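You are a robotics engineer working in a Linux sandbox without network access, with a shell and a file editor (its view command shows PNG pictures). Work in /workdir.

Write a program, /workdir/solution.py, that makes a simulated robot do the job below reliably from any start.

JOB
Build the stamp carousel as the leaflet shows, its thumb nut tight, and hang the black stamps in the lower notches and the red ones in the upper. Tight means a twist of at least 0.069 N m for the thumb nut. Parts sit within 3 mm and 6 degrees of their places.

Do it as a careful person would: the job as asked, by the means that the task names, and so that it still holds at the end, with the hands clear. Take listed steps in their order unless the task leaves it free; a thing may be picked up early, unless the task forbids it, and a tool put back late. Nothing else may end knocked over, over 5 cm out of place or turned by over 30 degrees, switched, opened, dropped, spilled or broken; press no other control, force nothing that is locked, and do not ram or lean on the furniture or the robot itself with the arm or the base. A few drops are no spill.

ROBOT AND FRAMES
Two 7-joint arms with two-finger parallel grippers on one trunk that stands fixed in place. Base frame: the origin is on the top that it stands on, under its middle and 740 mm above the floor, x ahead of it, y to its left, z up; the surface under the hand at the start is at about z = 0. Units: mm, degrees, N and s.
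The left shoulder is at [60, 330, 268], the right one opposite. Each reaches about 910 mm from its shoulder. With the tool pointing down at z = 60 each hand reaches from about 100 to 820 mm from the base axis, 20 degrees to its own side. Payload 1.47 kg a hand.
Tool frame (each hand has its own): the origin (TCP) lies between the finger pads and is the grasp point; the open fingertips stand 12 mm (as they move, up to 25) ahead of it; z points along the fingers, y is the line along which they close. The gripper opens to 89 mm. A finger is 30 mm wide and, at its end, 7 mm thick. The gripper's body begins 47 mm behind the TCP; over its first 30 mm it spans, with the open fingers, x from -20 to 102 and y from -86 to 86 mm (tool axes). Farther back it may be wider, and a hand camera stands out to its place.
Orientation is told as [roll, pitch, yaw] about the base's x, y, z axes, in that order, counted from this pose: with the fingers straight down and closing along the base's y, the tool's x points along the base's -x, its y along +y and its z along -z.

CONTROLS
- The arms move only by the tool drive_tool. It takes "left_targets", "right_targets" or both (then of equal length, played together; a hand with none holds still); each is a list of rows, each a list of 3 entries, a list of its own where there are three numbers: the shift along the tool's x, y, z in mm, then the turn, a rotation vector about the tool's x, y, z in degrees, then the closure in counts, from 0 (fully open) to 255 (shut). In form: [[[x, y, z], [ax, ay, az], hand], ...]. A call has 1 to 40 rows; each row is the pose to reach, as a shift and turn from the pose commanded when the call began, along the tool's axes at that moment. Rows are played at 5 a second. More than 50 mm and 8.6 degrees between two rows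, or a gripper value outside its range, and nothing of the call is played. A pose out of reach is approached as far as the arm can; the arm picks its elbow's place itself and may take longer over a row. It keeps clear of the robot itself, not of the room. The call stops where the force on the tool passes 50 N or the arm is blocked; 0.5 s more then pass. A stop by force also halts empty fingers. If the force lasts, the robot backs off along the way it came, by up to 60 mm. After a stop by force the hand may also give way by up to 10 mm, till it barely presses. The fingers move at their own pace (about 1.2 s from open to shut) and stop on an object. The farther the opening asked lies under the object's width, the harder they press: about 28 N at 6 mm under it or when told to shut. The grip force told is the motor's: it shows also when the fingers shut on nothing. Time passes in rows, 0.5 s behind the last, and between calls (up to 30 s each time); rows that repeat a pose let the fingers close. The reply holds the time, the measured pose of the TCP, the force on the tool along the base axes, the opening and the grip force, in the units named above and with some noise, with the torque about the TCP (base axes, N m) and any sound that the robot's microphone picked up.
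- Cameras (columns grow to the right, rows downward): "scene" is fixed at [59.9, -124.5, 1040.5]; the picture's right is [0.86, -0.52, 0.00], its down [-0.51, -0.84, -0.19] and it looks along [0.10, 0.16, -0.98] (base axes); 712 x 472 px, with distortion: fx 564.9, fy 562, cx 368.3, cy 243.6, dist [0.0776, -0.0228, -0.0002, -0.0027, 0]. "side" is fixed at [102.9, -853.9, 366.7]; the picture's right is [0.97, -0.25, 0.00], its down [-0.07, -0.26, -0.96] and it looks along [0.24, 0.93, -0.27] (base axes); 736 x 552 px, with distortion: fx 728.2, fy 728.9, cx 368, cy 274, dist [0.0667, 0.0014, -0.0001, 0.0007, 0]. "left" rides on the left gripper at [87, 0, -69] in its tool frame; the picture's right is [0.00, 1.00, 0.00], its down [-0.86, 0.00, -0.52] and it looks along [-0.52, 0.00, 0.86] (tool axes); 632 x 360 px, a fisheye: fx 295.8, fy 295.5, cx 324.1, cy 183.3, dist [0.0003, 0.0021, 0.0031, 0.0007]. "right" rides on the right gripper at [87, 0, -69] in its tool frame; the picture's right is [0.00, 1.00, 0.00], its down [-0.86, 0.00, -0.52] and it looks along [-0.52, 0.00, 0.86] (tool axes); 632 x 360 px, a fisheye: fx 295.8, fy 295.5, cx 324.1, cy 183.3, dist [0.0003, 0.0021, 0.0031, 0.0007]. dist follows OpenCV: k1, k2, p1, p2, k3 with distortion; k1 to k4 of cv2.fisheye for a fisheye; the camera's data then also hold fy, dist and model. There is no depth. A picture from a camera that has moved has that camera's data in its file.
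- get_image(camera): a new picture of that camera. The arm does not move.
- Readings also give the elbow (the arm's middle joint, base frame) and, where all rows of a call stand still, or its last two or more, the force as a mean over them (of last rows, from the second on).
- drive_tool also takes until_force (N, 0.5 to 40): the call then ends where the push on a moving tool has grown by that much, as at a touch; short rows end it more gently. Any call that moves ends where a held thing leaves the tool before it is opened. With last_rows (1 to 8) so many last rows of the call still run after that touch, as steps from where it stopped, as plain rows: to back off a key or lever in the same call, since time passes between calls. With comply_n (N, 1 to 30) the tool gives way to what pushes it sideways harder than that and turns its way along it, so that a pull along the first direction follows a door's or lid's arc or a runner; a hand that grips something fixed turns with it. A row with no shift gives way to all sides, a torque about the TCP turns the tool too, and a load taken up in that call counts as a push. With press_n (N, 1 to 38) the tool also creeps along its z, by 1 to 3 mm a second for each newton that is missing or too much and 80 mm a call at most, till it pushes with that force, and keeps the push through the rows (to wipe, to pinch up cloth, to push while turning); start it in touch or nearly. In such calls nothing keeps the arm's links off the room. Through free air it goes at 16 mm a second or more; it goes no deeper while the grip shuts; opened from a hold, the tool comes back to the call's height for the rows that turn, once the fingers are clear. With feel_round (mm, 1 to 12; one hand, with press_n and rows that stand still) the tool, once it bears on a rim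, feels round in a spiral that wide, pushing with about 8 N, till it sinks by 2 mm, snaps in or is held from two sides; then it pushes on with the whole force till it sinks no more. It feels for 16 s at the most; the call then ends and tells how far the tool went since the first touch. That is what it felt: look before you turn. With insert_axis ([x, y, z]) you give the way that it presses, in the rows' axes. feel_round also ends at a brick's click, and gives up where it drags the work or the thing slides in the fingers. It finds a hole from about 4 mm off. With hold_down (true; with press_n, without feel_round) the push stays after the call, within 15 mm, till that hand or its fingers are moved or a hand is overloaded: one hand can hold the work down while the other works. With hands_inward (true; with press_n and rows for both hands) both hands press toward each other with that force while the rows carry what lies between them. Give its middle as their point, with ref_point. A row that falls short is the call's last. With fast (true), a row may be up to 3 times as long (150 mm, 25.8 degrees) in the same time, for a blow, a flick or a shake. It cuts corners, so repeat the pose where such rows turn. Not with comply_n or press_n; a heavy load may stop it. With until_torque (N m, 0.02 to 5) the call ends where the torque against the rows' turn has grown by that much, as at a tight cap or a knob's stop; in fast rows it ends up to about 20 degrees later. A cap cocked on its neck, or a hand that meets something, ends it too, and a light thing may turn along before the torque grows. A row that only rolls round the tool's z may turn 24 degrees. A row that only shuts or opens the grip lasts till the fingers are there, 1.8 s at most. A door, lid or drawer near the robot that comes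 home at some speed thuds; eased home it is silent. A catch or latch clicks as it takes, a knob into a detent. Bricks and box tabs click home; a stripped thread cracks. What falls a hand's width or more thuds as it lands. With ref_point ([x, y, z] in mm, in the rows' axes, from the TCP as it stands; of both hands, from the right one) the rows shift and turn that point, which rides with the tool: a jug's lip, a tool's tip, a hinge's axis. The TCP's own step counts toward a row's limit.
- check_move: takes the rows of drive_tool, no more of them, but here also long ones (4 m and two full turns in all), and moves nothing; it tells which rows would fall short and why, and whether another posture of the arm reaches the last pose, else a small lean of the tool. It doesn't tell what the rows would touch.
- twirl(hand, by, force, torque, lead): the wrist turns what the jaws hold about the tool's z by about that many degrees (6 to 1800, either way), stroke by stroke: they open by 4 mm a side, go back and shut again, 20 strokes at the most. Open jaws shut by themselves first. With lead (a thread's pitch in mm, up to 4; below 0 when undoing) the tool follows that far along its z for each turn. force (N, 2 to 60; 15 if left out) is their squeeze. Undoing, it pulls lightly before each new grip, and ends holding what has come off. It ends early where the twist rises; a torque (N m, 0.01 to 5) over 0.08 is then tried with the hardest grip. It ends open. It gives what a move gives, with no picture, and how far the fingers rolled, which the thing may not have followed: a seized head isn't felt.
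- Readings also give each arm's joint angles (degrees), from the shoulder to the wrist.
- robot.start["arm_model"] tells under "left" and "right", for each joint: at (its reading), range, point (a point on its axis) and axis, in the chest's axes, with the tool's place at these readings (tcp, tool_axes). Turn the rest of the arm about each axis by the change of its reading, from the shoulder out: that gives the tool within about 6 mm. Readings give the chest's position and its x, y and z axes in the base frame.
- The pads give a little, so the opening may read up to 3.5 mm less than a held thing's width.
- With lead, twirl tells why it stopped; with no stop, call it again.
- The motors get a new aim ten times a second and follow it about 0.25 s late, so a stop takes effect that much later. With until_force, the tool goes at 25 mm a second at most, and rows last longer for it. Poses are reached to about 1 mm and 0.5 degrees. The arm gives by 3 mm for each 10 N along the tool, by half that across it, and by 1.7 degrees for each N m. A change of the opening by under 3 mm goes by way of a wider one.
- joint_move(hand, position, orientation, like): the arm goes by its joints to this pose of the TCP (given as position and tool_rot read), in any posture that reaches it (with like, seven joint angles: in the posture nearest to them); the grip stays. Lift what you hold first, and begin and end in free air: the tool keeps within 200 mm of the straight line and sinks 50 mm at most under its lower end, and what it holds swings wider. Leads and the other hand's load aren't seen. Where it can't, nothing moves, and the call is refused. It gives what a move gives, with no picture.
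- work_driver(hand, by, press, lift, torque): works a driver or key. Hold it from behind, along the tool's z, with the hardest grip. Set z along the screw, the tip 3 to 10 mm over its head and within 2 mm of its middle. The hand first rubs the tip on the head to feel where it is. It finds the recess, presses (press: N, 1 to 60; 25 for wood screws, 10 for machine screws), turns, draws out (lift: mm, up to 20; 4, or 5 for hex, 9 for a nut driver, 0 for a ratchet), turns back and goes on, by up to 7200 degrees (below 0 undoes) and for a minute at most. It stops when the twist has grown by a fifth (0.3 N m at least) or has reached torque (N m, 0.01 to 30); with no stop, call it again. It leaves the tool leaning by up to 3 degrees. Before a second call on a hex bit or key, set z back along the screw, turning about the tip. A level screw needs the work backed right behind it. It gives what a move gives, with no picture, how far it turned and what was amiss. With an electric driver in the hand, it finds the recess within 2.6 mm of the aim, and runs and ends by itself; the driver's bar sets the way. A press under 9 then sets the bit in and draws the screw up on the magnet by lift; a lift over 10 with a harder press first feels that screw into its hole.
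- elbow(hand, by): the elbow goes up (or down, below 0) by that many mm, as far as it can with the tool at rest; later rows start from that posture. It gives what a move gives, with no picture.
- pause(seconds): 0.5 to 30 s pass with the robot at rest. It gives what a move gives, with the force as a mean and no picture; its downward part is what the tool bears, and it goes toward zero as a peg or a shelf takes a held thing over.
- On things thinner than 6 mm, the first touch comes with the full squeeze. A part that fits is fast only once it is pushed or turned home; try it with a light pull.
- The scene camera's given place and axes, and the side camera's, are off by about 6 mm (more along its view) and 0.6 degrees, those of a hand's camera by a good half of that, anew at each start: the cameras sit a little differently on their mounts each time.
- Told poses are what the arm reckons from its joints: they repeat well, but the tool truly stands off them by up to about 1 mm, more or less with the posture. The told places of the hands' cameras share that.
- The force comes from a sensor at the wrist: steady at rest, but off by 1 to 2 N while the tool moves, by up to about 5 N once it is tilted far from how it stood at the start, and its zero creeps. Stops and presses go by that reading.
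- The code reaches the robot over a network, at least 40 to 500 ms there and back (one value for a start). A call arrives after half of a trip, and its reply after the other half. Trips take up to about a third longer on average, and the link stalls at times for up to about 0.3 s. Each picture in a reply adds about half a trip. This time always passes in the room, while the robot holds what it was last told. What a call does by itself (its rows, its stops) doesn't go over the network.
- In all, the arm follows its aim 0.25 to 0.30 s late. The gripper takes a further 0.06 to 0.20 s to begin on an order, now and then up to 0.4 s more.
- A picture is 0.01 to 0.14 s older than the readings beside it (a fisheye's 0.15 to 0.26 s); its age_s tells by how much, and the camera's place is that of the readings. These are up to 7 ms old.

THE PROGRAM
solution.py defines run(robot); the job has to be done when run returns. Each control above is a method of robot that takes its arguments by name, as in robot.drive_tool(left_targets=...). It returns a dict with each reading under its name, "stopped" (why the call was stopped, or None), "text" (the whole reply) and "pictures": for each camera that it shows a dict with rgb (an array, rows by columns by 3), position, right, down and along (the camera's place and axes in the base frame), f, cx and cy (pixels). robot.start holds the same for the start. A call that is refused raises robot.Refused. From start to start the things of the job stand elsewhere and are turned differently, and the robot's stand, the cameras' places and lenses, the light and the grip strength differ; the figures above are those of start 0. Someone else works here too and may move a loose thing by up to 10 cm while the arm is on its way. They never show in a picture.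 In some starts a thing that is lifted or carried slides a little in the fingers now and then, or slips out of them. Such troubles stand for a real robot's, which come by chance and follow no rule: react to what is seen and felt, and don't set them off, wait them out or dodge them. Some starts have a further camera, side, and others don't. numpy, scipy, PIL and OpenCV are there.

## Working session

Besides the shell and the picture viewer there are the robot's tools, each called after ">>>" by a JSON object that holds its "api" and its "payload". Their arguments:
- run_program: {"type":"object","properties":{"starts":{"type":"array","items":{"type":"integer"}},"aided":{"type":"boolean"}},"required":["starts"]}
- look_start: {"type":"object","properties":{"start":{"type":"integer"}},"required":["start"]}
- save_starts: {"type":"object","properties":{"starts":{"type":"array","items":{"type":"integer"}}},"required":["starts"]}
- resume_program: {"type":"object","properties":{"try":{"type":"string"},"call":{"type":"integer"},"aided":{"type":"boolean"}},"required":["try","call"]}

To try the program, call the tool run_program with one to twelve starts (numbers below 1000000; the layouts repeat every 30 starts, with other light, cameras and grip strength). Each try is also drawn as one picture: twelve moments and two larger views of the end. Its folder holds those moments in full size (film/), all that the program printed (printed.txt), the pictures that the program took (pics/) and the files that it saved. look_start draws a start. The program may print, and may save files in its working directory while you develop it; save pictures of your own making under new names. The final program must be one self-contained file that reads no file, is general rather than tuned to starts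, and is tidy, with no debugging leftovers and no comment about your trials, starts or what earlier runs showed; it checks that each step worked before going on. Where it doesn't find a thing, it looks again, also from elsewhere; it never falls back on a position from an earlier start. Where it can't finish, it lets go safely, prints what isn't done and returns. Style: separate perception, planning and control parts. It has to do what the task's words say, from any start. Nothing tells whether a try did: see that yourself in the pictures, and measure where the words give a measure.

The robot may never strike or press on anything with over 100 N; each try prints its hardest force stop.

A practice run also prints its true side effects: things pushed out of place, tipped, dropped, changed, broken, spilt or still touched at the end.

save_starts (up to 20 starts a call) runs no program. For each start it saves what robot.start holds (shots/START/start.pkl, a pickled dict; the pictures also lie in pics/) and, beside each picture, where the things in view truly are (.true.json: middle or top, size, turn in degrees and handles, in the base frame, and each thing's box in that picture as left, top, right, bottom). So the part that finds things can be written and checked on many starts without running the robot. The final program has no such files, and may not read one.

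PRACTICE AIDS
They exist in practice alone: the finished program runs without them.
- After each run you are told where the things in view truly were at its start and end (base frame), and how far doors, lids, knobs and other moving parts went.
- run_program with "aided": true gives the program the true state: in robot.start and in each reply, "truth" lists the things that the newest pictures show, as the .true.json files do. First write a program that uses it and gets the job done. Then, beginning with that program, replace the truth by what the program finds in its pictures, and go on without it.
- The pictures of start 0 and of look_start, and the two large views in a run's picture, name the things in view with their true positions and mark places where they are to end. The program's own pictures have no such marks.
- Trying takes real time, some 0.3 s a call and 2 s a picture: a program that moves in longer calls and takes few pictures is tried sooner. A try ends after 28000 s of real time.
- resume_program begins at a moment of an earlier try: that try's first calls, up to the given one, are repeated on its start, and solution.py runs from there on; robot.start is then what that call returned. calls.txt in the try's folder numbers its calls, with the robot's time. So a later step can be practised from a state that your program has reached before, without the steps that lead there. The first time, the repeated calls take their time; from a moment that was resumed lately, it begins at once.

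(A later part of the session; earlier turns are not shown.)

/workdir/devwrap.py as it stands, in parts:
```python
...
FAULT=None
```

>>> {"api": "run_program", "payload": {"starts": [60,62,63,64,66,68,69,72,74,77,82,89], "aided": true}}

```text
start 60: the program ran to its end; ended at 1398 s after 910 calls; force stops 0; side effects: none; picture: runs/029_start60/film.png
truly, at the start (base frame, mm): carousel foot middle [271.0, -16.0, 107.0], turned -87.0 degrees; spacer sleeve middle [356.0, 93.0, 41.0], turned -87.0 degrees; large notched disc middle [294.0, 230.0, 17.0], turned -87.0 degrees; black rubber stamp middle [202.0, -145.0, 41.0], turned -87.0 degrees; black rubber stamp middle [208.0, -264.0, 41.0], turned -87.0 degrees; black rubber stamp middle [280.0, -201.0, 41.0], turned -87.0 degrees; black rubber stamp middle [285.0, -321.0, 41.0], turned -87.0 degrees; black rubber stamp middle [352.0, -137.0, 41.0], turned -87.0 degrees; black rubber stamp middle [357.0, -257.0, 41.0], turned -87.0 degrees; spacer sleeve middle [161.0, 284.0, 41.0], turned -87.0 degrees; small notched disc middle [195.0, 110.0, 17.0], turned -87.0 degrees; red rubber stamp middle [205.0, -205.0, 41.0], turned -87.0 degrees; red rubber stamp middle [210.0, -324.0, 41.0], turned -87.0 degrees; red rubber stamp middle [277.0, -141.0, 41.0], turned -87.0 degrees; red rubber stamp middle [282.0, -261.0, 41.0], turned -87.0 degrees; thumb nut middle [165.0, 214.0, 26.0], turned -87.0 degrees
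truly, at the end (base frame, mm): carousel foot middle [271.0, -16.0, 107.0], turned -87.0 degrees; spacer sleeve middle [271.0, -16.0, 59.0], turned -88.0 degrees; large notched disc middle [271.0, -16.0, 100.0], turned -88.0 degrees; black rubber stamp middle [317.0, 259.0, 41.0], turned -87.0 degrees; black rubber stamp middle [208.0, -265.0, 41.0], turned -87.0 degrees; black rubber stamp middle [280.0, -201.0, 41.0], turned -87.0 degrees; black rubber stamp middle [285.0, -321.0, 41.0], turned -87.0 degrees; black rubber stamp middle [374.0, -149.0, 41.0], turned -87.0 degrees; black rubber stamp middle [357.0, -257.0, 41.0], turned -87.0 degrees; spacer sleeve middle [271.0, -16.0, 142.0], turned 114.0 degrees; small notched disc middle [271.0, -17.0, 183.0], turned -88.0 degrees; red rubber stamp middle [205.0, -205.0, 41.0], turned -87.0 degrees; red rubber stamp middle [210.0, -324.0, 41.0], turned -87.0 degrees; red rubber stamp middle [242.0, 165.0, 41.0], turned -88.0 degrees; red rubber stamp middle [283.0, -261.0, 41.0], turned -87.0 degrees; thumb nut middle [245.0, 61.0, 24.0], turned 48.0 degrees
sim 1397.7 real 1475 cpu 214 calls 907; setbacks: 3 [] Not done: the thumb nut is not on the post; the thumb nut is not tight; 6 black stamp(s) not hung; 4 red stamp(s) not hung.

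start 62: the program ran to its end; ended at 2902 s after 1875 calls; force stops 0; side effects: none; picture: runs/029_start62/film.png
truly, at the start (base frame, mm): carousel foot middle [325.0, -11.0, 107.0], turned -89.0 degrees; spacer sleeve middle [413.0, 95.0, 41.0], turned -89.0 degrees; large notched disc middle [356.0, 234.0, 17.0], turned -89.0 degrees; black rubber stamp middle [252.0, -137.0, 41.0], turned -89.0 degrees; black rubber stamp middle [254.0, -257.0, 41.0], turned -89.0 degrees; black rubber stamp middle [328.0, -196.0, 41.0], turned -89.0 degrees; black rubber stamp middle [330.0, -316.0, 41.0], turned -89.0 degrees; black rubber stamp middle [402.0, -135.0, 41.0], turned -89.0 degrees; black rubber stamp middle [404.0, -255.0, 41.0], turned -89.0 degrees; spacer sleeve middle [225.0, 292.0, 41.0], turned -89.0 degrees; small notched disc middle [253.0, 118.0, 17.0], turned -89.0 degrees; red rubber stamp middle [253.0, -197.0, 41.0], turned -89.0 degrees; red rubber stamp middle [255.0, -317.0, 41.0], turned -89.0 degrees; red rubber stamp middle [327.0, -136.0, 41.0], turned -89.0 degrees; red rubber stamp middle [329.0, -256.0, 41.0], turned -89.0 degrees; thumb nut middle [226.0, 222.0, 26.0], turned -89.0 degrees
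truly, at the end (base frame, mm): carousel foot middle [326.0, -10.0, 107.0], turned -90.0 degrees; spacer sleeve middle [326.0, -10.0, 58.0], turned -91.0 degrees; large notched disc middle [327.0, -10.0, 100.0], turned -91.0 degrees; black rubber stamp middle [292.0, 230.0, 23.0], turned 36.0 degrees; black rubber stamp middle [386.0, 23.0, 82.0], turned -125.0 degrees; black rubber stamp middle [329.0, 58.0, 82.0], turned 0.0 degrees; black rubber stamp middle [267.0, -43.0, 82.0], turned 120.0 degrees; black rubber stamp middle [385.0, -45.0, 82.0], turned -118.0 degrees; black rubber stamp middle [268.0, 26.0, 82.0], turned 60.0 degrees; spacer sleeve middle [326.0, -10.0, 141.0], turned -76.0 degrees; small notched disc middle [327.0, -10.0, 183.0], turned -91.0 degrees; red rubber stamp middle [333.0, 181.0, 20.0], turned -92.0 degrees; red rubber stamp middle [328.0, 27.0, 165.0], turned 31.0 degrees; red rubber stamp middle [330.0, 99.0, 41.0], turned 34.0 degrees; red rubber stamp middle [364.0, -11.0, 165.0], turned -90.0 degrees; thumb nut middle [326.0, -10.0, 209.0], turned 170.0 degrees
sim 2901.4 real 2745 cpu 276 calls 1869; setbacks: 14 ['something is in the way of the red s', 'something is in the way of the red s', 'something is in the way of the red s', 'something is in the way of the red s', 'something is in the way of the red s'] Not done: 1 black stamp(s) not hung; 2 red stamp(s) not hung.

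start 63: the program ran to its end; ended at 2571 s after 1674 calls; force stops 0; side effects: none; picture: runs/029_start63/film.png
truly, at the start (base frame, mm): carousel foot middle [286.0, -15.0, 107.0], turned -88.0 degrees; spacer sleeve middle [372.0, 93.0, 41.0], turned -88.0 degrees; large notched disc middle [312.0, 231.0, 17.0], turned -88.0 degrees; black rubber stamp middle [216.0, -143.0, 41.0], turned -88.0 degrees; black rubber stamp middle [220.0, -263.0, 41.0], turned -88.0 degrees; black rubber stamp middle [293.0, -200.0, 41.0], turned -88.0 degrees; black rubber stamp middle [298.0, -320.0, 41.0], turned -88.0 degrees; black rubber stamp middle [366.0, -137.0, 41.0], turned -88.0 degrees; black rubber stamp middle [370.0, -257.0, 41.0], turned -88.0 degrees; spacer sleeve middle [180.0, 286.0, 41.0], turned -88.0 degrees; small notched disc middle [211.0, 112.0, 17.0], turned -88.0 degrees; red rubber stamp middle [218.0, -203.0, 41.0], turned -88.0 degrees; red rubber stamp middle [223.0, -323.0, 41.0], turned -88.0 degrees; red rubber stamp middle [291.0, -140.0, 41.0], turned -88.0 degrees; red rubber stamp middle [295.0, -260.0, 41.0], turned -88.0 degrees; thumb nut middle [182.0, 216.0, 26.0], turned -88.0 degrees
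truly, at the end (base frame, mm): carousel foot middle [286.0, -15.0, 107.0], turned -89.0 degrees; spacer sleeve middle [286.0, -15.0, 58.0], turned -89.0 degrees; large notched disc middle [286.0, -15.0, 100.0], turned -89.0 degrees; black rubber stamp middle [344.0, 20.0, 82.0], turned -57.0 degrees; black rubber stamp middle [227.0, 18.0, 82.0], turned 50.0 degrees; black rubber stamp middle [285.0, 53.0, 82.0], turned 43.0 degrees; black rubber stamp middle [228.0, -50.0, 82.0], turned 68.0 degrees; black rubber stamp middle [346.0, -48.0, 82.0], turned -108.0 degrees; black rubber stamp middle [287.0, -83.0, 82.0], turned -77.0 degrees; spacer sleeve middle [287.0, -15.0, 141.0], turned -44.0 degrees; small notched disc middle [286.0, -15.0, 183.0], turned -89.0 degrees; red rubber stamp middle [287.0, -52.0, 165.0], turned -34.0 degrees; red rubber stamp middle [249.0, -15.0, 165.0], turned 78.0 degrees; red rubber stamp middle [286.0, 22.0, 165.0], turned 7.0 degrees; red rubber stamp middle [323.0, -14.0, 165.0], turned -87.0 degrees; thumb nut middle [286.0, -15.0, 209.0], turned 172.0 degrees
sim 2570.6 real 2470 cpu 243 calls 1668; setbacks: 9 ['the black stamp is not where it was.', 'the right hand did not get where it ', 'the black stamp is not where it was.'] The carousel is built and all ten stamps hang.

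start 64: the program ran to its end; ended at 1561 s after 952 calls; force stops 0; side effects: none; picture: runs/029_start64/film.png
truly, at the start (base frame, mm): carousel foot middle [300.0, -19.0, 107.0], turned -87.0 degrees; spacer sleeve middle [384.0, 90.0, 41.0], turned -87.0 degrees; large notched disc middle [322.0, 227.0, 17.0], turned -87.0 degrees; black rubber stamp middle [231.0, -148.0, 41.0], turned -87.0 degrees; black rubber stamp middle [238.0, -268.0, 41.0], turned -87.0 degrees; black rubber stamp middle [309.0, -204.0, 41.0], turned -87.0 degrees; black rubber stamp middle [316.0, -324.0, 41.0], turned -87.0 degrees; black rubber stamp middle [381.0, -140.0, 41.0], turned -87.0 degrees; black rubber stamp middle [387.0, -260.0, 41.0], turned -87.0 degrees; spacer sleeve middle [189.0, 280.0, 41.0], turned -87.0 degrees; small notched disc middle [223.0, 107.0, 17.0], turned -87.0 degrees; red rubber stamp middle [234.0, -208.0, 41.0], turned -87.0 degrees; red rubber stamp middle [241.0, -328.0, 41.0], turned -87.0 degrees; red rubber stamp middle [306.0, -144.0, 41.0], turned -87.0 degrees; red rubber stamp middle [312.0, -264.0, 41.0], turned -87.0 degrees; thumb nut middle [193.0, 210.0, 26.0], turned -87.0 degrees
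truly, at the end (base frame, mm): carousel foot middle [300.0, -17.0, 107.0], turned -89.0 degrees; spacer sleeve middle [300.0, -17.0, 58.0], turned -92.0 degrees; large notched disc middle [300.0, -17.0, 100.0], turned -91.0 degrees; black rubber stamp middle [360.0, 16.0, 82.0], turned -58.0 degrees; black rubber stamp middle [241.0, -49.0, 82.0], turned 122.0 degrees; black rubber stamp middle [301.0, 51.0, 82.0], turned 3.0 degrees; black rubber stamp middle [300.0, -84.0, 82.0], turned -178.0 degrees; black rubber stamp middle [360.0, -52.0, 82.0], turned -116.0 degrees; black rubber stamp middle [242.0, 19.0, 82.0], turned 63.0 degrees; spacer sleeve middle [300.0, -17.0, 141.0], turned -59.0 degrees; small notched disc middle [300.0, -17.0, 183.0], turned -91.0 degrees; red rubber stamp middle [301.0, 20.0, 165.0], turned 2.0 degrees; red rubber stamp middle [300.0, -54.0, 165.0], turned -168.0 degrees; red rubber stamp middle [337.0, -17.0, 165.0], turned -88.0 degrees; red rubber stamp middle [263.0, -16.0, 165.0], turned 92.0 degrees; thumb nut middle [300.0, -17.0, 209.0], turned 165.0 degrees
sim 1561.0 real 1538 cpu 99 calls 949; setbacks: 3 [] The carousel is built and all ten stamps hang.

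start 66: the program ran to its end; ended at 2093 s after 1346 calls; force stops 0; side effects: none; picture: runs/029_start66/film.png
truly, at the start (base frame, mm): carousel foot middle [297.0, -15.0, 107.0], turned -90.0 degrees; spacer sleeve middle [388.0, 89.0, 41.0], turned -90.0 degrees; large notched disc middle [334.0, 229.0, 17.0], turned -90.0 degrees; black rubber stamp middle [222.0, -140.0, 41.0], turned -90.0 degrees; black rubber stamp middle [221.0, -260.0, 41.0], turned -90.0 degrees; black rubber stamp middle [297.0, -200.0, 41.0], turned -90.0 degrees; black rubber stamp middle [296.0, -320.0, 41.0], turned -90.0 degrees; black rubber stamp middle [372.0, -141.0, 41.0], turned -90.0 degrees; black rubber stamp middle [371.0, -261.0, 41.0], turned -90.0 degrees; spacer sleeve middle [204.0, 290.0, 41.0], turned -90.0 degrees; small notched disc middle [228.0, 115.0, 17.0], turned -90.0 degrees; red rubber stamp middle [222.0, -200.0, 41.0], turned -90.0 degrees; red rubber stamp middle [221.0, -320.0, 41.0], turned -90.0 degrees; red rubber stamp middle [297.0, -140.0, 41.0], turned -90.0 degrees; red rubber stamp middle [296.0, -260.0, 41.0], turned -90.0 degrees; thumb nut middle [203.0, 220.0, 26.0], turned -90.0 degrees
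truly, at the end (base frame, mm): carousel foot middle [297.0, -16.0, 107.0], turned -93.0 degrees; spacer sleeve middle [297.0, -16.0, 58.0], turned -90.0 degrees; large notched disc middle [296.0, -16.0, 100.0], turned -93.0 degrees; black rubber stamp middle [354.0, -54.0, 82.0], turned -124.0 degrees; black rubber stamp middle [37.0, -186.0, 15.0], turned -103.0 degrees; black rubber stamp middle [300.0, 52.0, 82.0], turned -3.0 degrees; black rubber stamp middle [236.0, -46.0, 82.0], turned -76.0 degrees; black rubber stamp middle [357.0, 14.0, 82.0], turned -63.0 degrees; black rubber stamp middle [240.0, 22.0, 82.0], turned 57.0 degrees; spacer sleeve middle [297.0, -16.0, 141.0], turned -78.0 degrees; small notched disc middle [297.0, -15.0, 183.0], turned -93.0 degrees; red rubber stamp middle [299.0, 21.0, 165.0], turned -6.0 degrees; red rubber stamp middle [295.0, -53.0, 165.0], turned 105.0 degrees; red rubber stamp middle [334.0, -18.0, 165.0], turned -93.0 degrees; red rubber stamp middle [259.0, -13.0, 165.0], turned 86.0 degrees; thumb nut middle [297.0, -16.0, 209.0], turned 166.0 degrees
sim 2092.5 real 2214 cpu 290 calls 1342; setbacks: 8 ['something is in the way of the large', 'the black stamp is not where it was.', 'the black stamp is not where it was.', 'the black stamp is not where it was.'] Not done: 1 black stamp(s) not hung.

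start 68: the program ran to its end; ended at 1257 s after 818 calls; force stops 0; side effects: none; picture: runs/029_start68/film.png
truly, at the start (base frame, mm): carousel foot middle [285.0, -17.0, 107.0], turned -88.0 degrees; spacer sleeve middle [371.0, 91.0, 41.0], turned -88.0 degrees; large notched disc middle [311.0, 229.0, 17.0], turned -88.0 degrees; black rubber stamp middle [214.0, -145.0, 41.0], turned -88.0 degrees; black rubber stamp middle [219.0, -265.0, 41.0], turned -88.0 degrees; black rubber stamp middle [292.0, -202.0, 41.0], turned -88.0 degrees; black rubber stamp middle [296.0, -322.0, 41.0], turned -88.0 degrees; black rubber stamp middle [364.0, -139.0, 41.0], turned -88.0 degrees; black rubber stamp middle [369.0, -259.0, 41.0], turned -88.0 degrees; spacer sleeve middle [178.0, 284.0, 41.0], turned -88.0 degrees; small notched disc middle [210.0, 110.0, 17.0], turned -88.0 degrees; red rubber stamp middle [217.0, -205.0, 41.0], turned -88.0 degrees; red rubber stamp middle [221.0, -325.0, 41.0], turned -88.0 degrees; red rubber stamp middle [289.0, -142.0, 41.0], turned -88.0 degrees; red rubber stamp middle [294.0, -262.0, 41.0], turned -88.0 degrees; thumb nut middle [181.0, 214.0, 26.0], turned -88.0 degrees
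truly, at the end (base frame, mm): carousel foot middle [285.0, -16.0, 107.0], turned -89.0 degrees; spacer sleeve middle [285.0, -17.0, 58.0], turned -73.0 degrees; large notched disc middle [286.0, -16.0, 100.0], turned -89.0 degrees; black rubber stamp middle [343.0, 19.0, 82.0], turned -56.0 degrees; black rubber stamp middle [228.0, -51.0, 82.0], turned 124.0 degrees; black rubber stamp middle [285.0, 51.0, 82.0], turned 4.0 degrees; black rubber stamp middle [287.0, -85.0, 82.0], turned -176.0 degrees; black rubber stamp middle [346.0, -50.0, 82.0], turned -116.0 degrees; black rubber stamp middle [227.0, 17.0, 82.0], turned 63.0 degrees; spacer sleeve middle [286.0, -17.0, 141.0], turned -51.0 degrees; small notched disc middle [286.0, -16.0, 183.0], turned -88.0 degrees; red rubber stamp middle [284.0, 20.0, 165.0], turned 5.0 degrees; red rubber stamp middle [287.0, -53.0, 165.0], turned -176.0 degrees; red rubber stamp middle [323.0, -16.0, 165.0], turned -85.0 degrees; red rubber stamp middle [248.0, -17.0, 165.0], turned 80.0 degrees; thumb nut middle [285.0, -16.0, 209.0], turned 173.0 degrees
sim 1257.1 real 1275 cpu 94 calls 816; setbacks: 2 [] The carousel is built and all ten stamps hang.

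start 69: the program ran to its end; ended at 3950 s after 2261 calls; force stops 0; side effects: none; picture: runs/029_start69/film.png
truly, at the start (base frame, mm): carousel foot middle [318.0, -11.0, 107.0], turned -88.0 degrees; spacer sleeve middle [404.0, 97.0, 41.0], turned -88.0 degrees; large notched disc middle [345.0, 235.0, 17.0], turned -88.0 degrees; black rubber stamp middle [247.0, -138.0, 41.0], turned -88.0 degrees; black rubber stamp middle [251.0, -258.0, 41.0], turned -88.0 degrees; black rubber stamp middle [324.0, -196.0, 41.0], turned -88.0 degrees; black rubber stamp middle [328.0, -316.0, 41.0], turned -88.0 degrees; black rubber stamp middle [397.0, -133.0, 41.0], turned -88.0 degrees; black rubber stamp middle [401.0, -253.0, 41.0], turned -88.0 degrees; spacer sleeve middle [213.0, 291.0, 41.0], turned -88.0 degrees; small notched disc middle [244.0, 117.0, 17.0], turned -88.0 degrees; red rubber stamp middle [249.0, -198.0, 41.0], turned -88.0 degrees; red rubber stamp middle [253.0, -318.0, 41.0], turned -88.0 degrees; red rubber stamp middle [322.0, -136.0, 41.0], turned -88.0 degrees; red rubber stamp middle [326.0, -256.0, 41.0], turned -88.0 degrees; thumb nut middle [215.0, 221.0, 26.0], turned -88.0 degrees
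truly, at the end (base frame, mm): carousel foot middle [318.0, -9.0, 107.0], turned -90.0 degrees; spacer sleeve middle [318.0, -8.0, 58.0], turned -90.0 degrees; large notched disc middle [318.0, -8.0, 100.0], turned -91.0 degrees; black rubber stamp middle [376.0, -43.0, 82.0], turned -44.0 degrees; black rubber stamp middle [260.0, 26.0, 82.0], turned 62.0 degrees; black rubber stamp middle [319.0, 60.0, 82.0], turned 2.0 degrees; black rubber stamp middle [259.0, -41.0, 82.0], turned 154.0 degrees; black rubber stamp middle [378.0, 25.0, 82.0], turned -58.0 degrees; black rubber stamp middle [117.0, -263.0, 15.0], turned 40.0 degrees; spacer sleeve middle [318.0, -9.0, 141.0], turned -75.0 degrees; small notched disc middle [318.0, -8.0, 183.0], turned -88.0 degrees; red rubber stamp middle [281.0, -9.0, 165.0], turned -24.0 degrees; red rubber stamp middle [317.0, 29.0, 165.0], turned 4.0 degrees; red rubber stamp middle [395.0, -16.0, 41.0], turned -109.0 degrees; red rubber stamp middle [355.0, -7.0, 165.0], turned -86.0 degrees; thumb nut middle [318.0, -9.0, 209.0], turned 168.0 degrees
sim 3949.4 real 3592 cpu 549 calls 2256; setbacks: 15 ['the left hand did not get where it w', 'the left hand did not get where it w', 'the left hand did not get where it w', 'the left hand did not get where it w', 'the left hand did not get where it w'] Not done: 1 black stamp(s) not hung; 1 red stamp(s) not hung.

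start 72: the program ran to its end; ended at 2785 s after 1832 calls; force stops 0; side effects: none; picture: runs/029_start72/film.png
truly, at the start (base frame, mm): carousel foot middle [300.0, -15.0, 107.0], turned -90.0 degrees; spacer sleeve middle [390.0, 90.0, 41.0], turned -90.0 degrees; large notched disc middle [335.0, 230.0, 17.0], turned -90.0 degrees; black rubber stamp middle [225.0, -140.0, 41.0], turned -90.0 degrees; black rubber stamp middle [225.0, -260.0, 41.0], turned -90.0 degrees; black rubber stamp middle [300.0, -200.0, 41.0], turned -90.0 degrees; black rubber stamp middle [300.0, -320.0, 41.0], turned -90.0 degrees; black rubber stamp middle [375.0, -140.0, 41.0], turned -90.0 degrees; black rubber stamp middle [375.0, -260.0, 41.0], turned -90.0 degrees; spacer sleeve middle [205.0, 290.0, 41.0], turned -90.0 degrees; small notched disc middle [230.0, 115.0, 17.0], turned -90.0 degrees; red rubber stamp middle [225.0, -200.0, 41.0], turned -90.0 degrees; red rubber stamp middle [225.0, -320.0, 41.0], turned -90.0 degrees; red rubber stamp middle [300.0, -140.0, 41.0], turned -90.0 degrees; red rubber stamp middle [300.0, -260.0, 41.0], turned -90.0 degrees; thumb nut middle [205.0, 220.0, 26.0], turned -90.0 degrees
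truly, at the end (base frame, mm): carousel foot middle [300.0, -12.0, 107.0], turned -92.0 degrees; spacer sleeve middle [300.0, -12.0, 58.0], turned -91.0 degrees; large notched disc middle [301.0, -12.0, 100.0], turned -92.0 degrees; black rubber stamp middle [359.0, -49.0, 82.0], turned -123.0 degrees; black rubber stamp middle [38.0, -18.0, 15.0], turned -165.0 degrees; black rubber stamp middle [302.0, 56.0, 82.0], turned 26.0 degrees; black rubber stamp middle [243.0, 24.0, 82.0], turned 58.0 degrees; black rubber stamp middle [299.0, -80.0, 82.0], turned 17.0 degrees; black rubber stamp middle [361.0, 21.0, 82.0], turned -62.0 degrees; spacer sleeve middle [301.0, -13.0, 141.0], turned -62.0 degrees; small notched disc middle [301.0, -12.0, 183.0], turned -92.0 degrees; red rubber stamp middle [337.0, -13.0, 165.0], turned -92.0 degrees; red rubber stamp middle [264.0, -12.0, 165.0], turned 89.0 degrees; red rubber stamp middle [300.0, -49.0, 165.0], turned 171.0 degrees; red rubber stamp middle [302.0, 25.0, 165.0], turned -2.0 degrees; thumb nut middle [300.0, -12.0, 209.0], turned 164.0 degrees
sim 2785.3 real 2757 cpu 410 calls 1826; setbacks: 9 ['the black stamp is not where it was.', 'the right hand did not get where it '] Not done: 1 black stamp(s) not hung.

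start 74: the program ran to its end; ended at 1818 s after 960 calls; force stops 0; side effects: sc red4 on the floor; picture: runs/029_start74/film.png
truly, at the start (base frame, mm): carousel foot middle [301.0, -21.0, 107.0], turned -91.0 degrees; spacer sleeve middle [394.0, 81.0, 41.0], turned -91.0 degrees; large notched disc middle [343.0, 223.0, 17.0], turned -91.0 degrees; black rubber stamp middle [223.0, -144.0, 41.0], turned -91.0 degrees; black rubber stamp middle [220.0, -264.0, 41.0], turned -91.0 degrees; black rubber stamp middle [297.0, -206.0, 41.0], turned -91.0 degrees; black rubber stamp middle [293.0, -326.0, 41.0], turned -91.0 degrees; black rubber stamp middle [373.0, -148.0, 41.0], turned -91.0 degrees; black rubber stamp middle [370.0, -268.0, 41.0], turned -91.0 degrees; spacer sleeve middle [214.0, 286.0, 41.0], turned -91.0 degrees; small notched disc middle [235.0, 111.0, 17.0], turned -91.0 degrees; red rubber stamp middle [222.0, -204.0, 41.0], turned -91.0 degrees; red rubber stamp middle [218.0, -324.0, 41.0], turned -91.0 degrees; red rubber stamp middle [298.0, -146.0, 41.0], turned -91.0 degrees; red rubber stamp middle [295.0, -266.0, 41.0], turned -91.0 degrees; thumb nut middle [212.0, 216.0, 26.0], turned -91.0 degrees
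truly, at the end (base frame, mm): carousel foot middle [304.0, -22.0, 107.0], turned -92.0 degrees; spacer sleeve middle [304.0, -22.0, 58.0], turned -88.0 degrees; large notched disc middle [304.0, -22.0, 100.0], turned -92.0 degrees; black rubber stamp middle [307.0, 46.0, 82.0], turned -3.0 degrees; black rubber stamp middle [362.0, -58.0, 82.0], turned -123.0 degrees; black rubber stamp middle [246.0, 13.0, 82.0], turned 56.0 degrees; black rubber stamp middle [301.0, -91.0, 82.0], turned 177.0 degrees; black rubber stamp middle [364.0, 10.0, 82.0], turned -63.0 degrees; black rubber stamp middle [244.0, -54.0, 82.0], turned 116.0 degrees; spacer sleeve middle [304.0, -23.0, 141.0], turned -77.0 degrees; small notched disc middle [304.0, -23.0, 183.0], turned -96.0 degrees; red rubber stamp middle [308.0, 15.0, 165.0], turned -7.0 degrees; red rubber stamp middle [267.0, -18.0, 165.0], turned 83.0 degrees; red rubber stamp middle [341.0, -26.0, 165.0], turned -98.0 degrees; red rubber stamp middle [129.0, -237.0, -727.0], turned -100.0 degrees; thumb nut middle [304.0, -22.0, 209.0], turned -91.0 degrees
sim 1817.6 real 1777 cpu 145 calls 958; setbacks: 2 ['the thumb nut found nothing to sit o'] Not done: 1 red stamp(s) not hung.

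start 77: the program ran to its end; ended at 1788 s after 1183 calls; force stops 0; side effects: none; picture: runs/029_start77/film.png
truly, at the start (base frame, mm): carousel foot middle [297.0, -15.0, 107.0], turned -92.0 degrees; spacer sleeve middle [391.0, 86.0, 41.0], turned -92.0 degrees; large notched disc middle [342.0, 229.0, 17.0], turned -92.0 degrees; black rubber stamp middle [217.0, -137.0, 41.0], turned -92.0 degrees; black rubber stamp middle [212.0, -256.0, 41.0], turned -92.0 degrees; black rubber stamp middle [290.0, -200.0, 41.0], turned -92.0 degrees; black rubber stamp middle [285.0, -320.0, 41.0], turned -92.0 degrees; black rubber stamp middle [367.0, -143.0, 41.0], turned -92.0 degrees; black rubber stamp middle [362.0, -263.0, 41.0], turned -92.0 degrees; spacer sleeve middle [215.0, 294.0, 41.0], turned -92.0 degrees; small notched disc middle [233.0, 118.0, 17.0], turned -92.0 degrees; red rubber stamp middle [215.0, -197.0, 41.0], turned -92.0 degrees; red rubber stamp middle [210.0, -316.0, 41.0], turned -92.0 degrees; red rubber stamp middle [292.0, -140.0, 41.0], turned -92.0 degrees; red rubber stamp middle [287.0, -260.0, 41.0], turned -92.0 degrees; thumb nut middle [212.0, 224.0, 26.0], turned -92.0 degrees
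truly, at the end (base frame, mm): carousel foot middle [297.0, -14.0, 107.0], turned -92.0 degrees; spacer sleeve middle [298.0, -13.0, 58.0], turned -88.0 degrees; large notched disc middle [298.0, -14.0, 100.0], turned -93.0 degrees; black rubber stamp middle [359.0, 16.0, 82.0], turned -66.0 degrees; black rubber stamp middle [355.0, -51.0, 82.0], turned -126.0 degrees; black rubber stamp middle [301.0, 54.0, 82.0], turned -6.0 degrees; black rubber stamp middle [294.0, -82.0, 82.0], turned -142.0 degrees; black rubber stamp middle [242.0, 24.0, 82.0], turned 134.0 degrees; black rubber stamp middle [237.0, -44.0, 82.0], turned 114.0 degrees; spacer sleeve middle [298.0, -14.0, 141.0], turned -77.0 degrees; small notched disc middle [297.0, -14.0, 183.0], turned -94.0 degrees; red rubber stamp middle [300.0, 23.0, 165.0], turned -6.0 degrees; red rubber stamp middle [295.0, -51.0, 165.0], turned 174.0 degrees; red rubber stamp middle [335.0, -16.0, 165.0], turned -103.0 degrees; red rubber stamp middle [260.0, -11.0, 165.0], turned 79.0 degrees; thumb nut middle [297.0, -14.0, 209.0], turned 169.0 degrees
sim 1787.5 real 1810 cpu 137 calls 1178; setbacks: 5 ['the large disc is not where it was.'] The carousel is built and all ten stamps hang.

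start 82: the program ran to its end; ended at 1221 s after 755 calls; force stops 0; side effects: none; picture: runs/029_start82/film.png
truly, at the start (base frame, mm): carousel foot middle [279.0, -15.0, 107.0], turned -91.0 degrees; spacer sleeve middle [370.0, 89.0, 41.0], turned -91.0 degrees; large notched disc middle [316.0, 230.0, 17.0], turned -91.0 degrees; black rubber stamp middle [202.0, -139.0, 41.0], turned -91.0 degrees; black rubber stamp middle [201.0, -259.0, 41.0], turned -91.0 degrees; black rubber stamp middle [277.0, -200.0, 41.0], turned -91.0 degrees; black rubber stamp middle [276.0, -320.0, 41.0], turned -91.0 degrees; black rubber stamp middle [352.0, -140.0, 41.0], turned -91.0 degrees; black rubber stamp middle [351.0, -260.0, 41.0], turned -91.0 degrees; spacer sleeve middle [187.0, 291.0, 41.0], turned -91.0 degrees; small notched disc middle [210.0, 116.0, 17.0], turned -91.0 degrees; red rubber stamp middle [202.0, -199.0, 41.0], turned -91.0 degrees; red rubber stamp middle [201.0, -319.0, 41.0], turned -91.0 degrees; red rubber stamp middle [277.0, -140.0, 41.0], turned -91.0 degrees; red rubber stamp middle [276.0, -260.0, 41.0], turned -91.0 degrees; thumb nut middle [186.0, 221.0, 26.0], turned -91.0 degrees
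truly, at the end (base frame, mm): carousel foot middle [279.0, -15.0, 107.0], turned -91.0 degrees; spacer sleeve middle [279.0, -15.0, 142.0], turned 138.0 degrees; large notched disc middle [279.0, -15.0, 100.0], turned -91.0 degrees; black rubber stamp middle [203.0, -139.0, 41.0], turned -91.0 degrees; black rubber stamp middle [201.0, -259.0, 41.0], turned -91.0 degrees; black rubber stamp middle [277.0, -200.0, 41.0], turned -91.0 degrees; black rubber stamp middle [276.0, -320.0, 41.0], turned -91.0 degrees; black rubber stamp middle [352.0, -140.0, 41.0], turned -91.0 degrees; black rubber stamp middle [351.0, -260.0, 41.0], turned -91.0 degrees; spacer sleeve middle [278.0, -15.0, 59.0], turned -61.0 degrees; small notched disc middle [259.0, 128.0, 17.0], turned 99.0 degrees; red rubber stamp middle [202.0, -199.0, 41.0], turned -91.0 degrees; red rubber stamp middle [201.0, -319.0, 41.0], turned -91.0 degrees; red rubber stamp middle [277.0, -140.0, 41.0], turned -91.0 degrees; red rubber stamp middle [276.0, -260.0, 41.0], turned -91.0 degrees; thumb nut middle [186.0, 221.0, 26.0], turned -91.0 degrees
sim 1221.2 real 1246 cpu 186 calls 752; setbacks: 6 ['the fingers did not find the small d', 'the fingers did not find the small d', 'the fingers did not find the small d'] Not done: the small disc is not on the post; the thumb nut is not on the post; the thumb nut is not tight; 6 black stamp(s) not hung; 4 red stamp(s) not hung.

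start 89: the program ran to its end; ended at 2179 s after 3450 calls; force stops 0; side effects: none; picture: runs/029_start89/film.png
truly, at the start (base frame, mm): carousel foot middle [282.0, -21.0, 107.0], turned -91.0 degrees; spacer sleeve middle [374.0, 82.0, 41.0], turned -91.0 degrees; large notched disc middle [323.0, 223.0, 17.0], turned -91.0 degrees; black rubber stamp middle [204.0, -144.0, 41.0], turned -91.0 degrees; black rubber stamp middle [201.0, -264.0, 41.0], turned -91.0 degrees; black rubber stamp middle [277.0, -206.0, 41.0], turned -91.0 degrees; black rubber stamp middle [274.0, -326.0, 41.0], turned -91.0 degrees; black rubber stamp middle [354.0, -147.0, 41.0], turned -91.0 degrees; black rubber stamp middle [351.0, -267.0, 41.0], turned -91.0 degrees; spacer sleeve middle [194.0, 287.0, 41.0], turned -91.0 degrees; small notched disc middle [215.0, 111.0, 17.0], turned -91.0 degrees; red rubber stamp middle [202.0, -204.0, 41.0], turned -91.0 degrees; red rubber stamp middle [199.0, -324.0, 41.0], turned -91.0 degrees; red rubber stamp middle [279.0, -146.0, 41.0], turned -91.0 degrees; red rubber stamp middle [276.0, -266.0, 41.0], turned -91.0 degrees; thumb nut middle [192.0, 217.0, 26.0], turned -91.0 degrees
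truly, at the end (base frame, mm): carousel foot middle [282.0, -20.0, 107.0], turned -92.0 degrees; spacer sleeve middle [281.0, -20.0, 58.0], turned -88.0 degrees; large notched disc middle [282.0, -19.0, 100.0], turned -93.0 degrees; black rubber stamp middle [342.0, 12.0, 82.0], turned -64.0 degrees; black rubber stamp middle [225.0, 18.0, 82.0], turned 56.0 degrees; black rubber stamp middle [285.0, 48.0, 82.0], turned -4.0 degrees; black rubber stamp middle [222.0, -51.0, 82.0], turned 117.0 degrees; black rubber stamp middle [460.0, 20.0, 15.0], turned -79.0 degrees; black rubber stamp middle [373.0, -331.0, 23.0], turned -54.0 degrees; spacer sleeve middle [282.0, -20.0, 141.0], turned -89.0 degrees; small notched disc middle [282.0, -20.0, 183.0], turned -87.0 degrees; red rubber stamp middle [202.0, -204.0, 41.0], turned -91.0 degrees; red rubber stamp middle [199.0, -324.0, 41.0], turned -91.0 degrees; red rubber stamp middle [279.0, -146.0, 41.0], turned -91.0 degrees; red rubber stamp middle [276.0, -266.0, 41.0], turned -91.0 degrees; thumb nut middle [282.0, -20.0, 209.0], turned 167.0 degrees
sim 2179.2 real 5038 cpu 475 calls 3448; setbacks: 25 ['something is in the way of the black', 'there is no place for the black stam', 'there is no place for the black stam', 'there is no place for the black stam', 'there is no place for the black stam'] Not done: 2 black stamp(s) not hung; 4 red stamp(s) not hung.
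```

```bash
cd /workdir
cat > tmp/ev.sh <<'E'
#!/bin/bash
# events of a run from the n-th FAULT on
grep -n -E "FAULT|Setback|Neither|Stopping|> choose|> find TAKEN|> truth|Error" runs/$1/log.txt | sed 's/ stamp//; s/Setback: the/SB/; s/ out of the fingers//' | awk -v a=${2:-0} -v b=${3:-999999} -F: '$1>=a && $1<=b' | cut -c1-170
E
chmod +x tmp/ev.sh; grep -n FAULT runs/029_start60/log.txt; tmp/ev.sh 029_start60 | tail -24
```

```text
1:FAULT mode stack
155:FAULT drop sleeve stack>travel 27
424:FAULT drop small disc stack>travel 20
540:FAULT drop thumb nut stack>travel 21
684:  > find TAKEN 0.85 319,258,41 black e=1.8,-0.8,-0.4
686:  > truth [('thumb', [245.0, 61.0, 24.0], 95, 48.0)]
698:  > choose thumb nut 246,-64,21 lean 70 az -24 None
704:  > choose thumb nut 246,-64,21 lean 70 az -24 None
713:  > choose thumb nut 246,-64,21 lean 70 az -24 None
714:Neither hand can take the thumb nut as it seems to lie.
726:  > truth [('thumb', [245.0, 61.0, 24.0], 95, 48.0)]
742:  > choose thumb nut 246,-64,21 lean 70 az -24 None
748:  > choose thumb nut 246,-64,21 lean 70 az -24 None
757:  > choose thumb nut 246,-64,21 lean 70 az -24 None
765:  > choose black 351,-138,41 lean 0 az 0 az -190 tilt 15 h 56 open 45  way 0,0,40
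799:  > find TAKEN 0.77 375,-150,41 black e=0.6,-1.1,-0.4
801:  > truth [('thumb', [245.0, 61.0, 24.0], 95, 48.0)]
813:  > choose thumb nut 246,-64,21 lean 70 az -24 None
819:  > choose thumb nut 246,-64,21 lean 70 az -24 None
828:  > choose thumb nut 246,-64,21 lean 70 az -24 None
829:Neither hand can take the thumb nut as it seems to lie.
840:  > truth [('thumb', [245.0, 61.0, 24.0], 95, 48.0)]
856:  > choose thumb nut 246,-64,21 lean 70 az -24 None
862:  > choose thumb nut 246,-64,21 lean 70 az -24 None
871:  > choose thumb nut 246,-64,21 lean 70 az -24 None
872:Neither hand can take the thumb nut as it seems to lie.
883:  > truth [('thumb', [245.0, 61.0, 24.0], 95, 48.0)]
884:Stopping: the thumb nut is lost or cannot be taken.
```

```bash
cd /workdir && tmp/ev.sh 029_start82 | tail -22; echo; tmp/ev.sh 029_start74 | grep -v "choose black" | tail -16
```

```text
313:  > truth [('space', [352.0, 152.0, 16.0], 90, 75.0)]
324:  > choose sleeve 351,152,17 lean 90 az 164 None
328:  > choose sleeve 351,152,17 lean 90 az 164 az 164 tilt -50 h 47 open 45  way 0,0,40
352:  > find TAKEN 0.86 320,218,40 sleev e=-0.0,0.1,-0.5 l0/180
354:  > truth [('space', [320.0, 218.0, 41.0], 180, 142.0)]
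368:  > choose sleeve 320,218,40 lean 0 az 0 az 250 tilt 40 h 47 open 45  way 0,0,40
404:  > choose small disc 210,116,17 lean 0 az 0 az 255 tilt 5 h 13 open 45  way 0,0,40
423:FAULT drop small disc stack>travel 14
425:SB small disc slipped.
440:  > find TAKEN 0.73 259,128,32 small e=-0.1,-0.2,14.6 y-0.4 l0/180
450:  > truth [('space', [279.0, -15.0, 142.0], 180, 138.0), ('small', [259.0, 128.0, 17.0], 180, 99.0)]
464:  > choose small disc 259,128,32 lean 0 az 0 az 255 tilt 5 h 13 open 45  way 0,0,40
482:SB fingers did not find the small disc.
496:  > truth [('space', [279.0, -15.0, 142.0], 180, 138.0), ('small', [259.0, 128.0, 17.0], 180, 99.0)]
510:  > choose small disc 259,128,32 lean 0 az 0 az 255 tilt 5 h 13 open 45  way 0,0,40
528:SB fingers did not find the small disc.
542:  > truth [('space', [279.0, -15.0, 142.0], 180, 138.0), ('small', [259.0, 128.0, 17.0], 180, 99.0)]
556:  > choose small disc 259,128,32 lean 0 az 0 az 255 tilt 5 h 13 open 45  way 0,0,40
574:SB fingers did not find the small disc.
708:  > find TAKEN 0.83 258,128,17 small e=-0.5,0.3,0.0 y-0.3 l0/180
729:  > truth [('space', [279.0, -15.0, 142.0], 180, 138.0), ('small', [259.0, 128.0, 17.0], 180, 99.0)]
730:Stopping: the small disc is lost or cannot be taken.

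259:FAULT drop thumb nut stack>lower_onto_post 1
261:SB thumb nut found nothing to sit on.
275:  > find TAKEN 0.75 306,166,25 thumb e=-0.8,0.1,-0.8
283:  > truth []
298:  > choose thumb nut 306,166,25 lean 0 az 0 az -215 tilt 0 h 28 open 52  way 0,0,40
348:  > choose thumb nut 303,-23,217 lean 0 az 0 az -110 tilt 0 h 28 open 52  way 0,0,40
587:  > choose red 298,-146,41 lean 0 az 0 az -220 tilt 15 h 56 open 45  way 0,0,40
619:  > find TAKEN 0.91 384,-196,41 red s e=0.1,0.1,-0.4
621:  > truth []
671:  > choose red 384,-196,41 lean 0 az 0 az -180 tilt 15 h 56 open 45  way 0,0,40
707:  > choose red 221,-204,41 lean 0 az 0 az -180 tilt 15 h 56 open 45  way 0,0,40
744:  > choose red 295,-266,41 lean 0 az 0 az -180 tilt 15 h 56 open 45  way 0,0,40
763:FAULT drop red hang>travel 24
765:SB red slipped.
916:  > truth [('red r', [129.0, -237.0, -727.0], 91, -100.0)]
929:  > choose red 219,-324,41 lean 0 az 0 az -180 tilt 15 h 56 open 45  way 0,0,40
```

```bash
cd /workdir && tmp/ev.sh 029_start62 | grep -v "lean 0 az 0 az .* way 0,0,40" | tail -42 | cut -c1-150
```

```text
1349:  > truth [('red r', [450.0, 1.0, 18.0], 82, -90.0), ('red r', [83.0, -148.0, 13.0], 91, -121.0), ('red r', [369.0, -199.0, 21.0], 91, -100.0)]
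1360:  > choose red 450,2,16 lean 83 az 179 None
1364:  > choose red 450,2,16 lean 83 az 179 az -181 tilt 12 h 56 open 37 MAKESHIFT way 0,0,40
1396:  > find TAKEN 0.81 332,182,17 red s e=-0.6,1.1,-2.7 l87/91
1402:  > truth [('black', [290.0, 227.0, 23.0], 97, 42.0), ('red r', [333.0, 181.0, 20.0], 91, -92.0), ('red r', [83.0, -148.0, 13.0], 91, -121.0), ('
1413:  > choose red 332,182,17 lean 87 az 179 None
1417:  > choose red 332,182,17 lean 87 az 179 az -181 tilt -45 h 56 open 45  way 0,0,40
1431:Setback: something is in the way of the red.
1443:  > truth [('black', [291.0, 229.0, 23.0], 97, 40.0), ('red r', [333.0, 181.0, 20.0], 91, -92.0), ('red r', [83.0, -148.0, 13.0], 91, -121.0), ('
1454:  > choose red 333,182,19 lean 89 az 179 None
1458:  > choose red 333,182,19 lean 89 az 179 az -181 tilt -47 h 56 open 45  way 0,0,40
1471:Setback: something is in the way of the red.
1483:  > truth [('black', [291.0, 229.0, 23.0], 97, 41.0), ('red r', [333.0, 181.0, 20.0], 91, -92.0), ('red r', [83.0, -148.0, 13.0], 91, -121.0), ('
1494:  > choose red 333,182,17 lean 90 az 179 None
1498:  > choose red 333,182,17 lean 90 az 179 az -181 tilt -48 h 56 open 45  way 0,0,40
1511:Setback: something is in the way of the red.
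1523:  > truth [('black', [292.0, 230.0, 23.0], 97, 36.0), ('red r', [333.0, 181.0, 20.0], 91, -92.0), ('red r', [83.0, -148.0, 13.0], 91, -121.0), ('
1534:  > choose red 369,-198,17 lean 86 az 171 None
1538:  > choose red 369,-198,17 lean 86 az 171 az -189 tilt -44 h 56 open 45  way 0,0,40
1570:  > find TAKEN 0.89 347,-198,41 red s e=0.8,0.6,-0.4
1572:  > truth [('black', [292.0, 230.0, 23.0], 97, 36.0), ('red r', [333.0, 181.0, 20.0], 91, -92.0), ('red r', [83.0, -148.0, 13.0], 91, -121.0)]
1607:SB red slipped.
1628:  > find TAKEN 0.93 330,99,41 red s e=0.4,0.5,-0.4
1630:  > truth [('black', [292.0, 230.0, 23.0], 97, 36.0), ('red r', [333.0, 181.0, 20.0], 91, -92.0), ('red r', [83.0, -148.0, 13.0], 91, -121.0)]
1657:Setback: something is in the way of the red.
1678:  > truth [('black', [292.0, 230.0, 23.0], 97, 36.0), ('red r', [333.0, 181.0, 20.0], 91, -92.0), ('red r', [83.0, -148.0, 13.0], 91, -121.0)]
1705:Setback: something is in the way of the red.
1726:  > truth [('black', [292.0, 230.0, 23.0], 97, 36.0), ('red r', [333.0, 181.0, 20.0], 91, -92.0), ('red r', [83.0, -148.0, 13.0], 91, -121.0)]
1753:Setback: something is in the way of the red.
1774:  > truth [('black', [292.0, 230.0, 23.0], 97, 36.0), ('red r', [333.0, 181.0, 20.0], 91, -92.0), ('red r', [83.0, -148.0, 13.0], 91, -121.0)]
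1785:  > choose red 83,-148,11 lean 90 az 151 None
1789:  > choose red 83,-148,11 lean 90 az 151 az -29 tilt 33 h 56 open 45  way 0,0,40
1821:  > find TAKEN 0.94 287,-197,41 red s e=0.8,0.5,-0.4
1823:  > truth [('black', [292.0, 230.0, 23.0], 97, 36.0), ('red r', [333.0, 181.0, 20.0], 91, -92.0)]
1856:FAULT drop red hang>travel 9
1858:SB red slipped.
1869:  > find TAKEN 0.82 337,-205,17 red s e=0.8,-0.1,-3.5 l89/91
1874:  > truth [('black', [292.0, 230.0, 23.0], 97, 36.0), ('red r', [333.0, 181.0, 20.0], 91, -92.0), ('red r', [336.0, -205.0, 21.0], 91, -102.0)]
1885:  > choose red 337,-205,17 lean 89 az -11 None
1889:  > choose red 337,-205,17 lean 89 az -11 az -11 tilt -47 h 56 open 45  way 0,0,40
1921:  > find TAKEN 0.91 365,-209,41 red s e=0.2,0.4,-0.4
1923:  > truth [('black', [292.0, 230.0, 23.0], 97, 36.0), ('red r', [333.0, 181.0, 20.0], 91, -92.0)]
```

```bash
cd /workdir && tmp/ev.sh 029_start66 | grep -v "lean 0 az 0 az .* way 0,0,40" | tail -22 | cut -c1-150; echo; tmp/ev.sh 029_start72 | grep -v "lean 0 az 0 az .* way 0,0,40" | grep -B3 -A14 "38.0, -18" | head -30 | cut -c1-150
```

```text
950:  > find TAKEN 0.58 346,-37,23 black e=-7.9,15.8,-58.9 l97/0
952:  > truth [('black', [37.0, -186.0, 15.0], 97, -103.0)]
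962:  > choose black 346,-37,23 lean 97 az 74 None
966:  > choose black 346,-37,23 lean 97 az 74 az -241 tilt 39 h 6 open 76 MAKESHIFT way 89,-36,6
978:SB black is not where it was.
1001:  > truth [('black', [37.0, -186.0, 15.0], 97, -103.0)]
1012:  > choose black 346,-35,23 lean 97 az 74 None
1016:  > choose black 346,-35,23 lean 97 az 74 az -241 tilt 39 h 6 open 76 MAKESHIFT way 91,-34,6
1026:SB black is not where it was.
1049:  > truth [('black', [37.0, -186.0, 15.0], 97, -103.0)]
1060:  > choose black 346,-35,23 lean 97 az 74 None
1064:  > choose black 346,-35,23 lean 97 az 74 az -241 tilt 39 h 6 open 76 MAKESHIFT way 91,-34,6
1074:SB black is not where it was.
1097:  > truth [('black', [37.0, -186.0, 15.0], 97, -103.0)]
1166:FAULT drop red hang>travel 4
1168:SB red slipped.
1179:  > find TAKEN 0.93 220,-201,41 red s e=-0.3,-1.2,-0.4
1181:  > truth [('black', [37.0, -186.0, 15.0], 97, -103.0)]
1288:FAULT drop red hang>travel 18
1290:SB red slipped.
1310:  > find TAKEN 0.91 277,-152,41 red s e=-0.0,-0.6,-0.4
1312:  > truth [('black', [37.0, -186.0, 15.0], 97, -103.0)]

643:FAULT drop black hang>slide_home 0
645:SB black slipped.
722:  > find TAKEN 0.72 324,32,26 black e=20.7,-24.1,-56.2 l103/0
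725:  > truth [('black', [38.0, -18.0, 15.0], 97, -165.0), ('black', [470.0, -86.0, 15.0], 97, 23.0)]
773:  > choose black 324,32,26 lean 103 az -28 None
774:Neither hand can take the black as it seems to lie.
795:  > truth [('black', [38.0, -18.0, 15.0], 97, -165.0), ('black', [470.0, -86.0, 15.0], 97, 23.0)]
806:  > choose black 324,32,26 lean 103 az -28 None
807:Neither hand can take the black as it seems to lie.
827:  > truth [('black', [38.0, -18.0, 15.0], 97, -165.0), ('black', [470.0, -86.0, 15.0], 97, 23.0)]
838:  > choose black 324,32,26 lean 103 az -28 None
839:Neither hand can take the black as it seems to lie.
859:  > truth [('black', [38.0, -18.0, 15.0], 97, -165.0), ('black', [470.0, -86.0, 15.0], 97, 23.0)]
870:  > choose black 471,-87,13 lean 98 az -57 None
874:  > choose black 471,-87,13 lean 98 az -57 az -237 tilt -25 h 6 open 50 MAKESHIFT way 0,0,40
909:  > find TAKEN 0.86 327,189,22 black e=0.3,-0.0,-1.0 l96/97
1010:  > find TAKEN 0.66 350,-33,23 black e=-8.2,16.4,-59.4 l99/0
1013:  > truth [('black', [38.0, -18.0, 15.0], 97, -165.0), ('black', [327.0, 189.0, 23.0], 97, 22.0)]
1024:  > choose black 350,-33,23 lean 99 az 74 None
1028:  > choose black 350,-33,23 lean 99 az 74 az -241 tilt 39 h 6 open 77 MAKESHIFT way 65,-72,6
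1035:SB black is not where it was.
1046:  > find TAKEN 0.68 330,-54,23 black e=-27.7,-5.0,-59.2 l100/0
1048:  > truth [('black', [38.0, -18.0, 15.0], 97, -165.0), ('black', [327.0, 189.0, 23.0], 97, 22.0)]
1059:  > choose black 330,-54,23 lean 100 az -145 None
1095:  > find TAKEN 0.92 387,-181,41 red s e=0.5,-0.2,-0.4
1097:  > truth [('black', [38.0, -18.0, 15.0], 97, -165.0), ('black', [327.0, 189.0, 23.0], 97, 22.0)]
1108:  > choose black 330,-54,23 lean 100 az -145 None
1109:Neither hand can take the black as it seems to lie.
1129:  > truth [('black', [38.0, -18.0, 15.0], 97, -165.0), ('black', [327.0, 189.0, 23.0], 97, 22.0)]
1140:  > choose black 330,-54,23 lean 100 az -145 None
```

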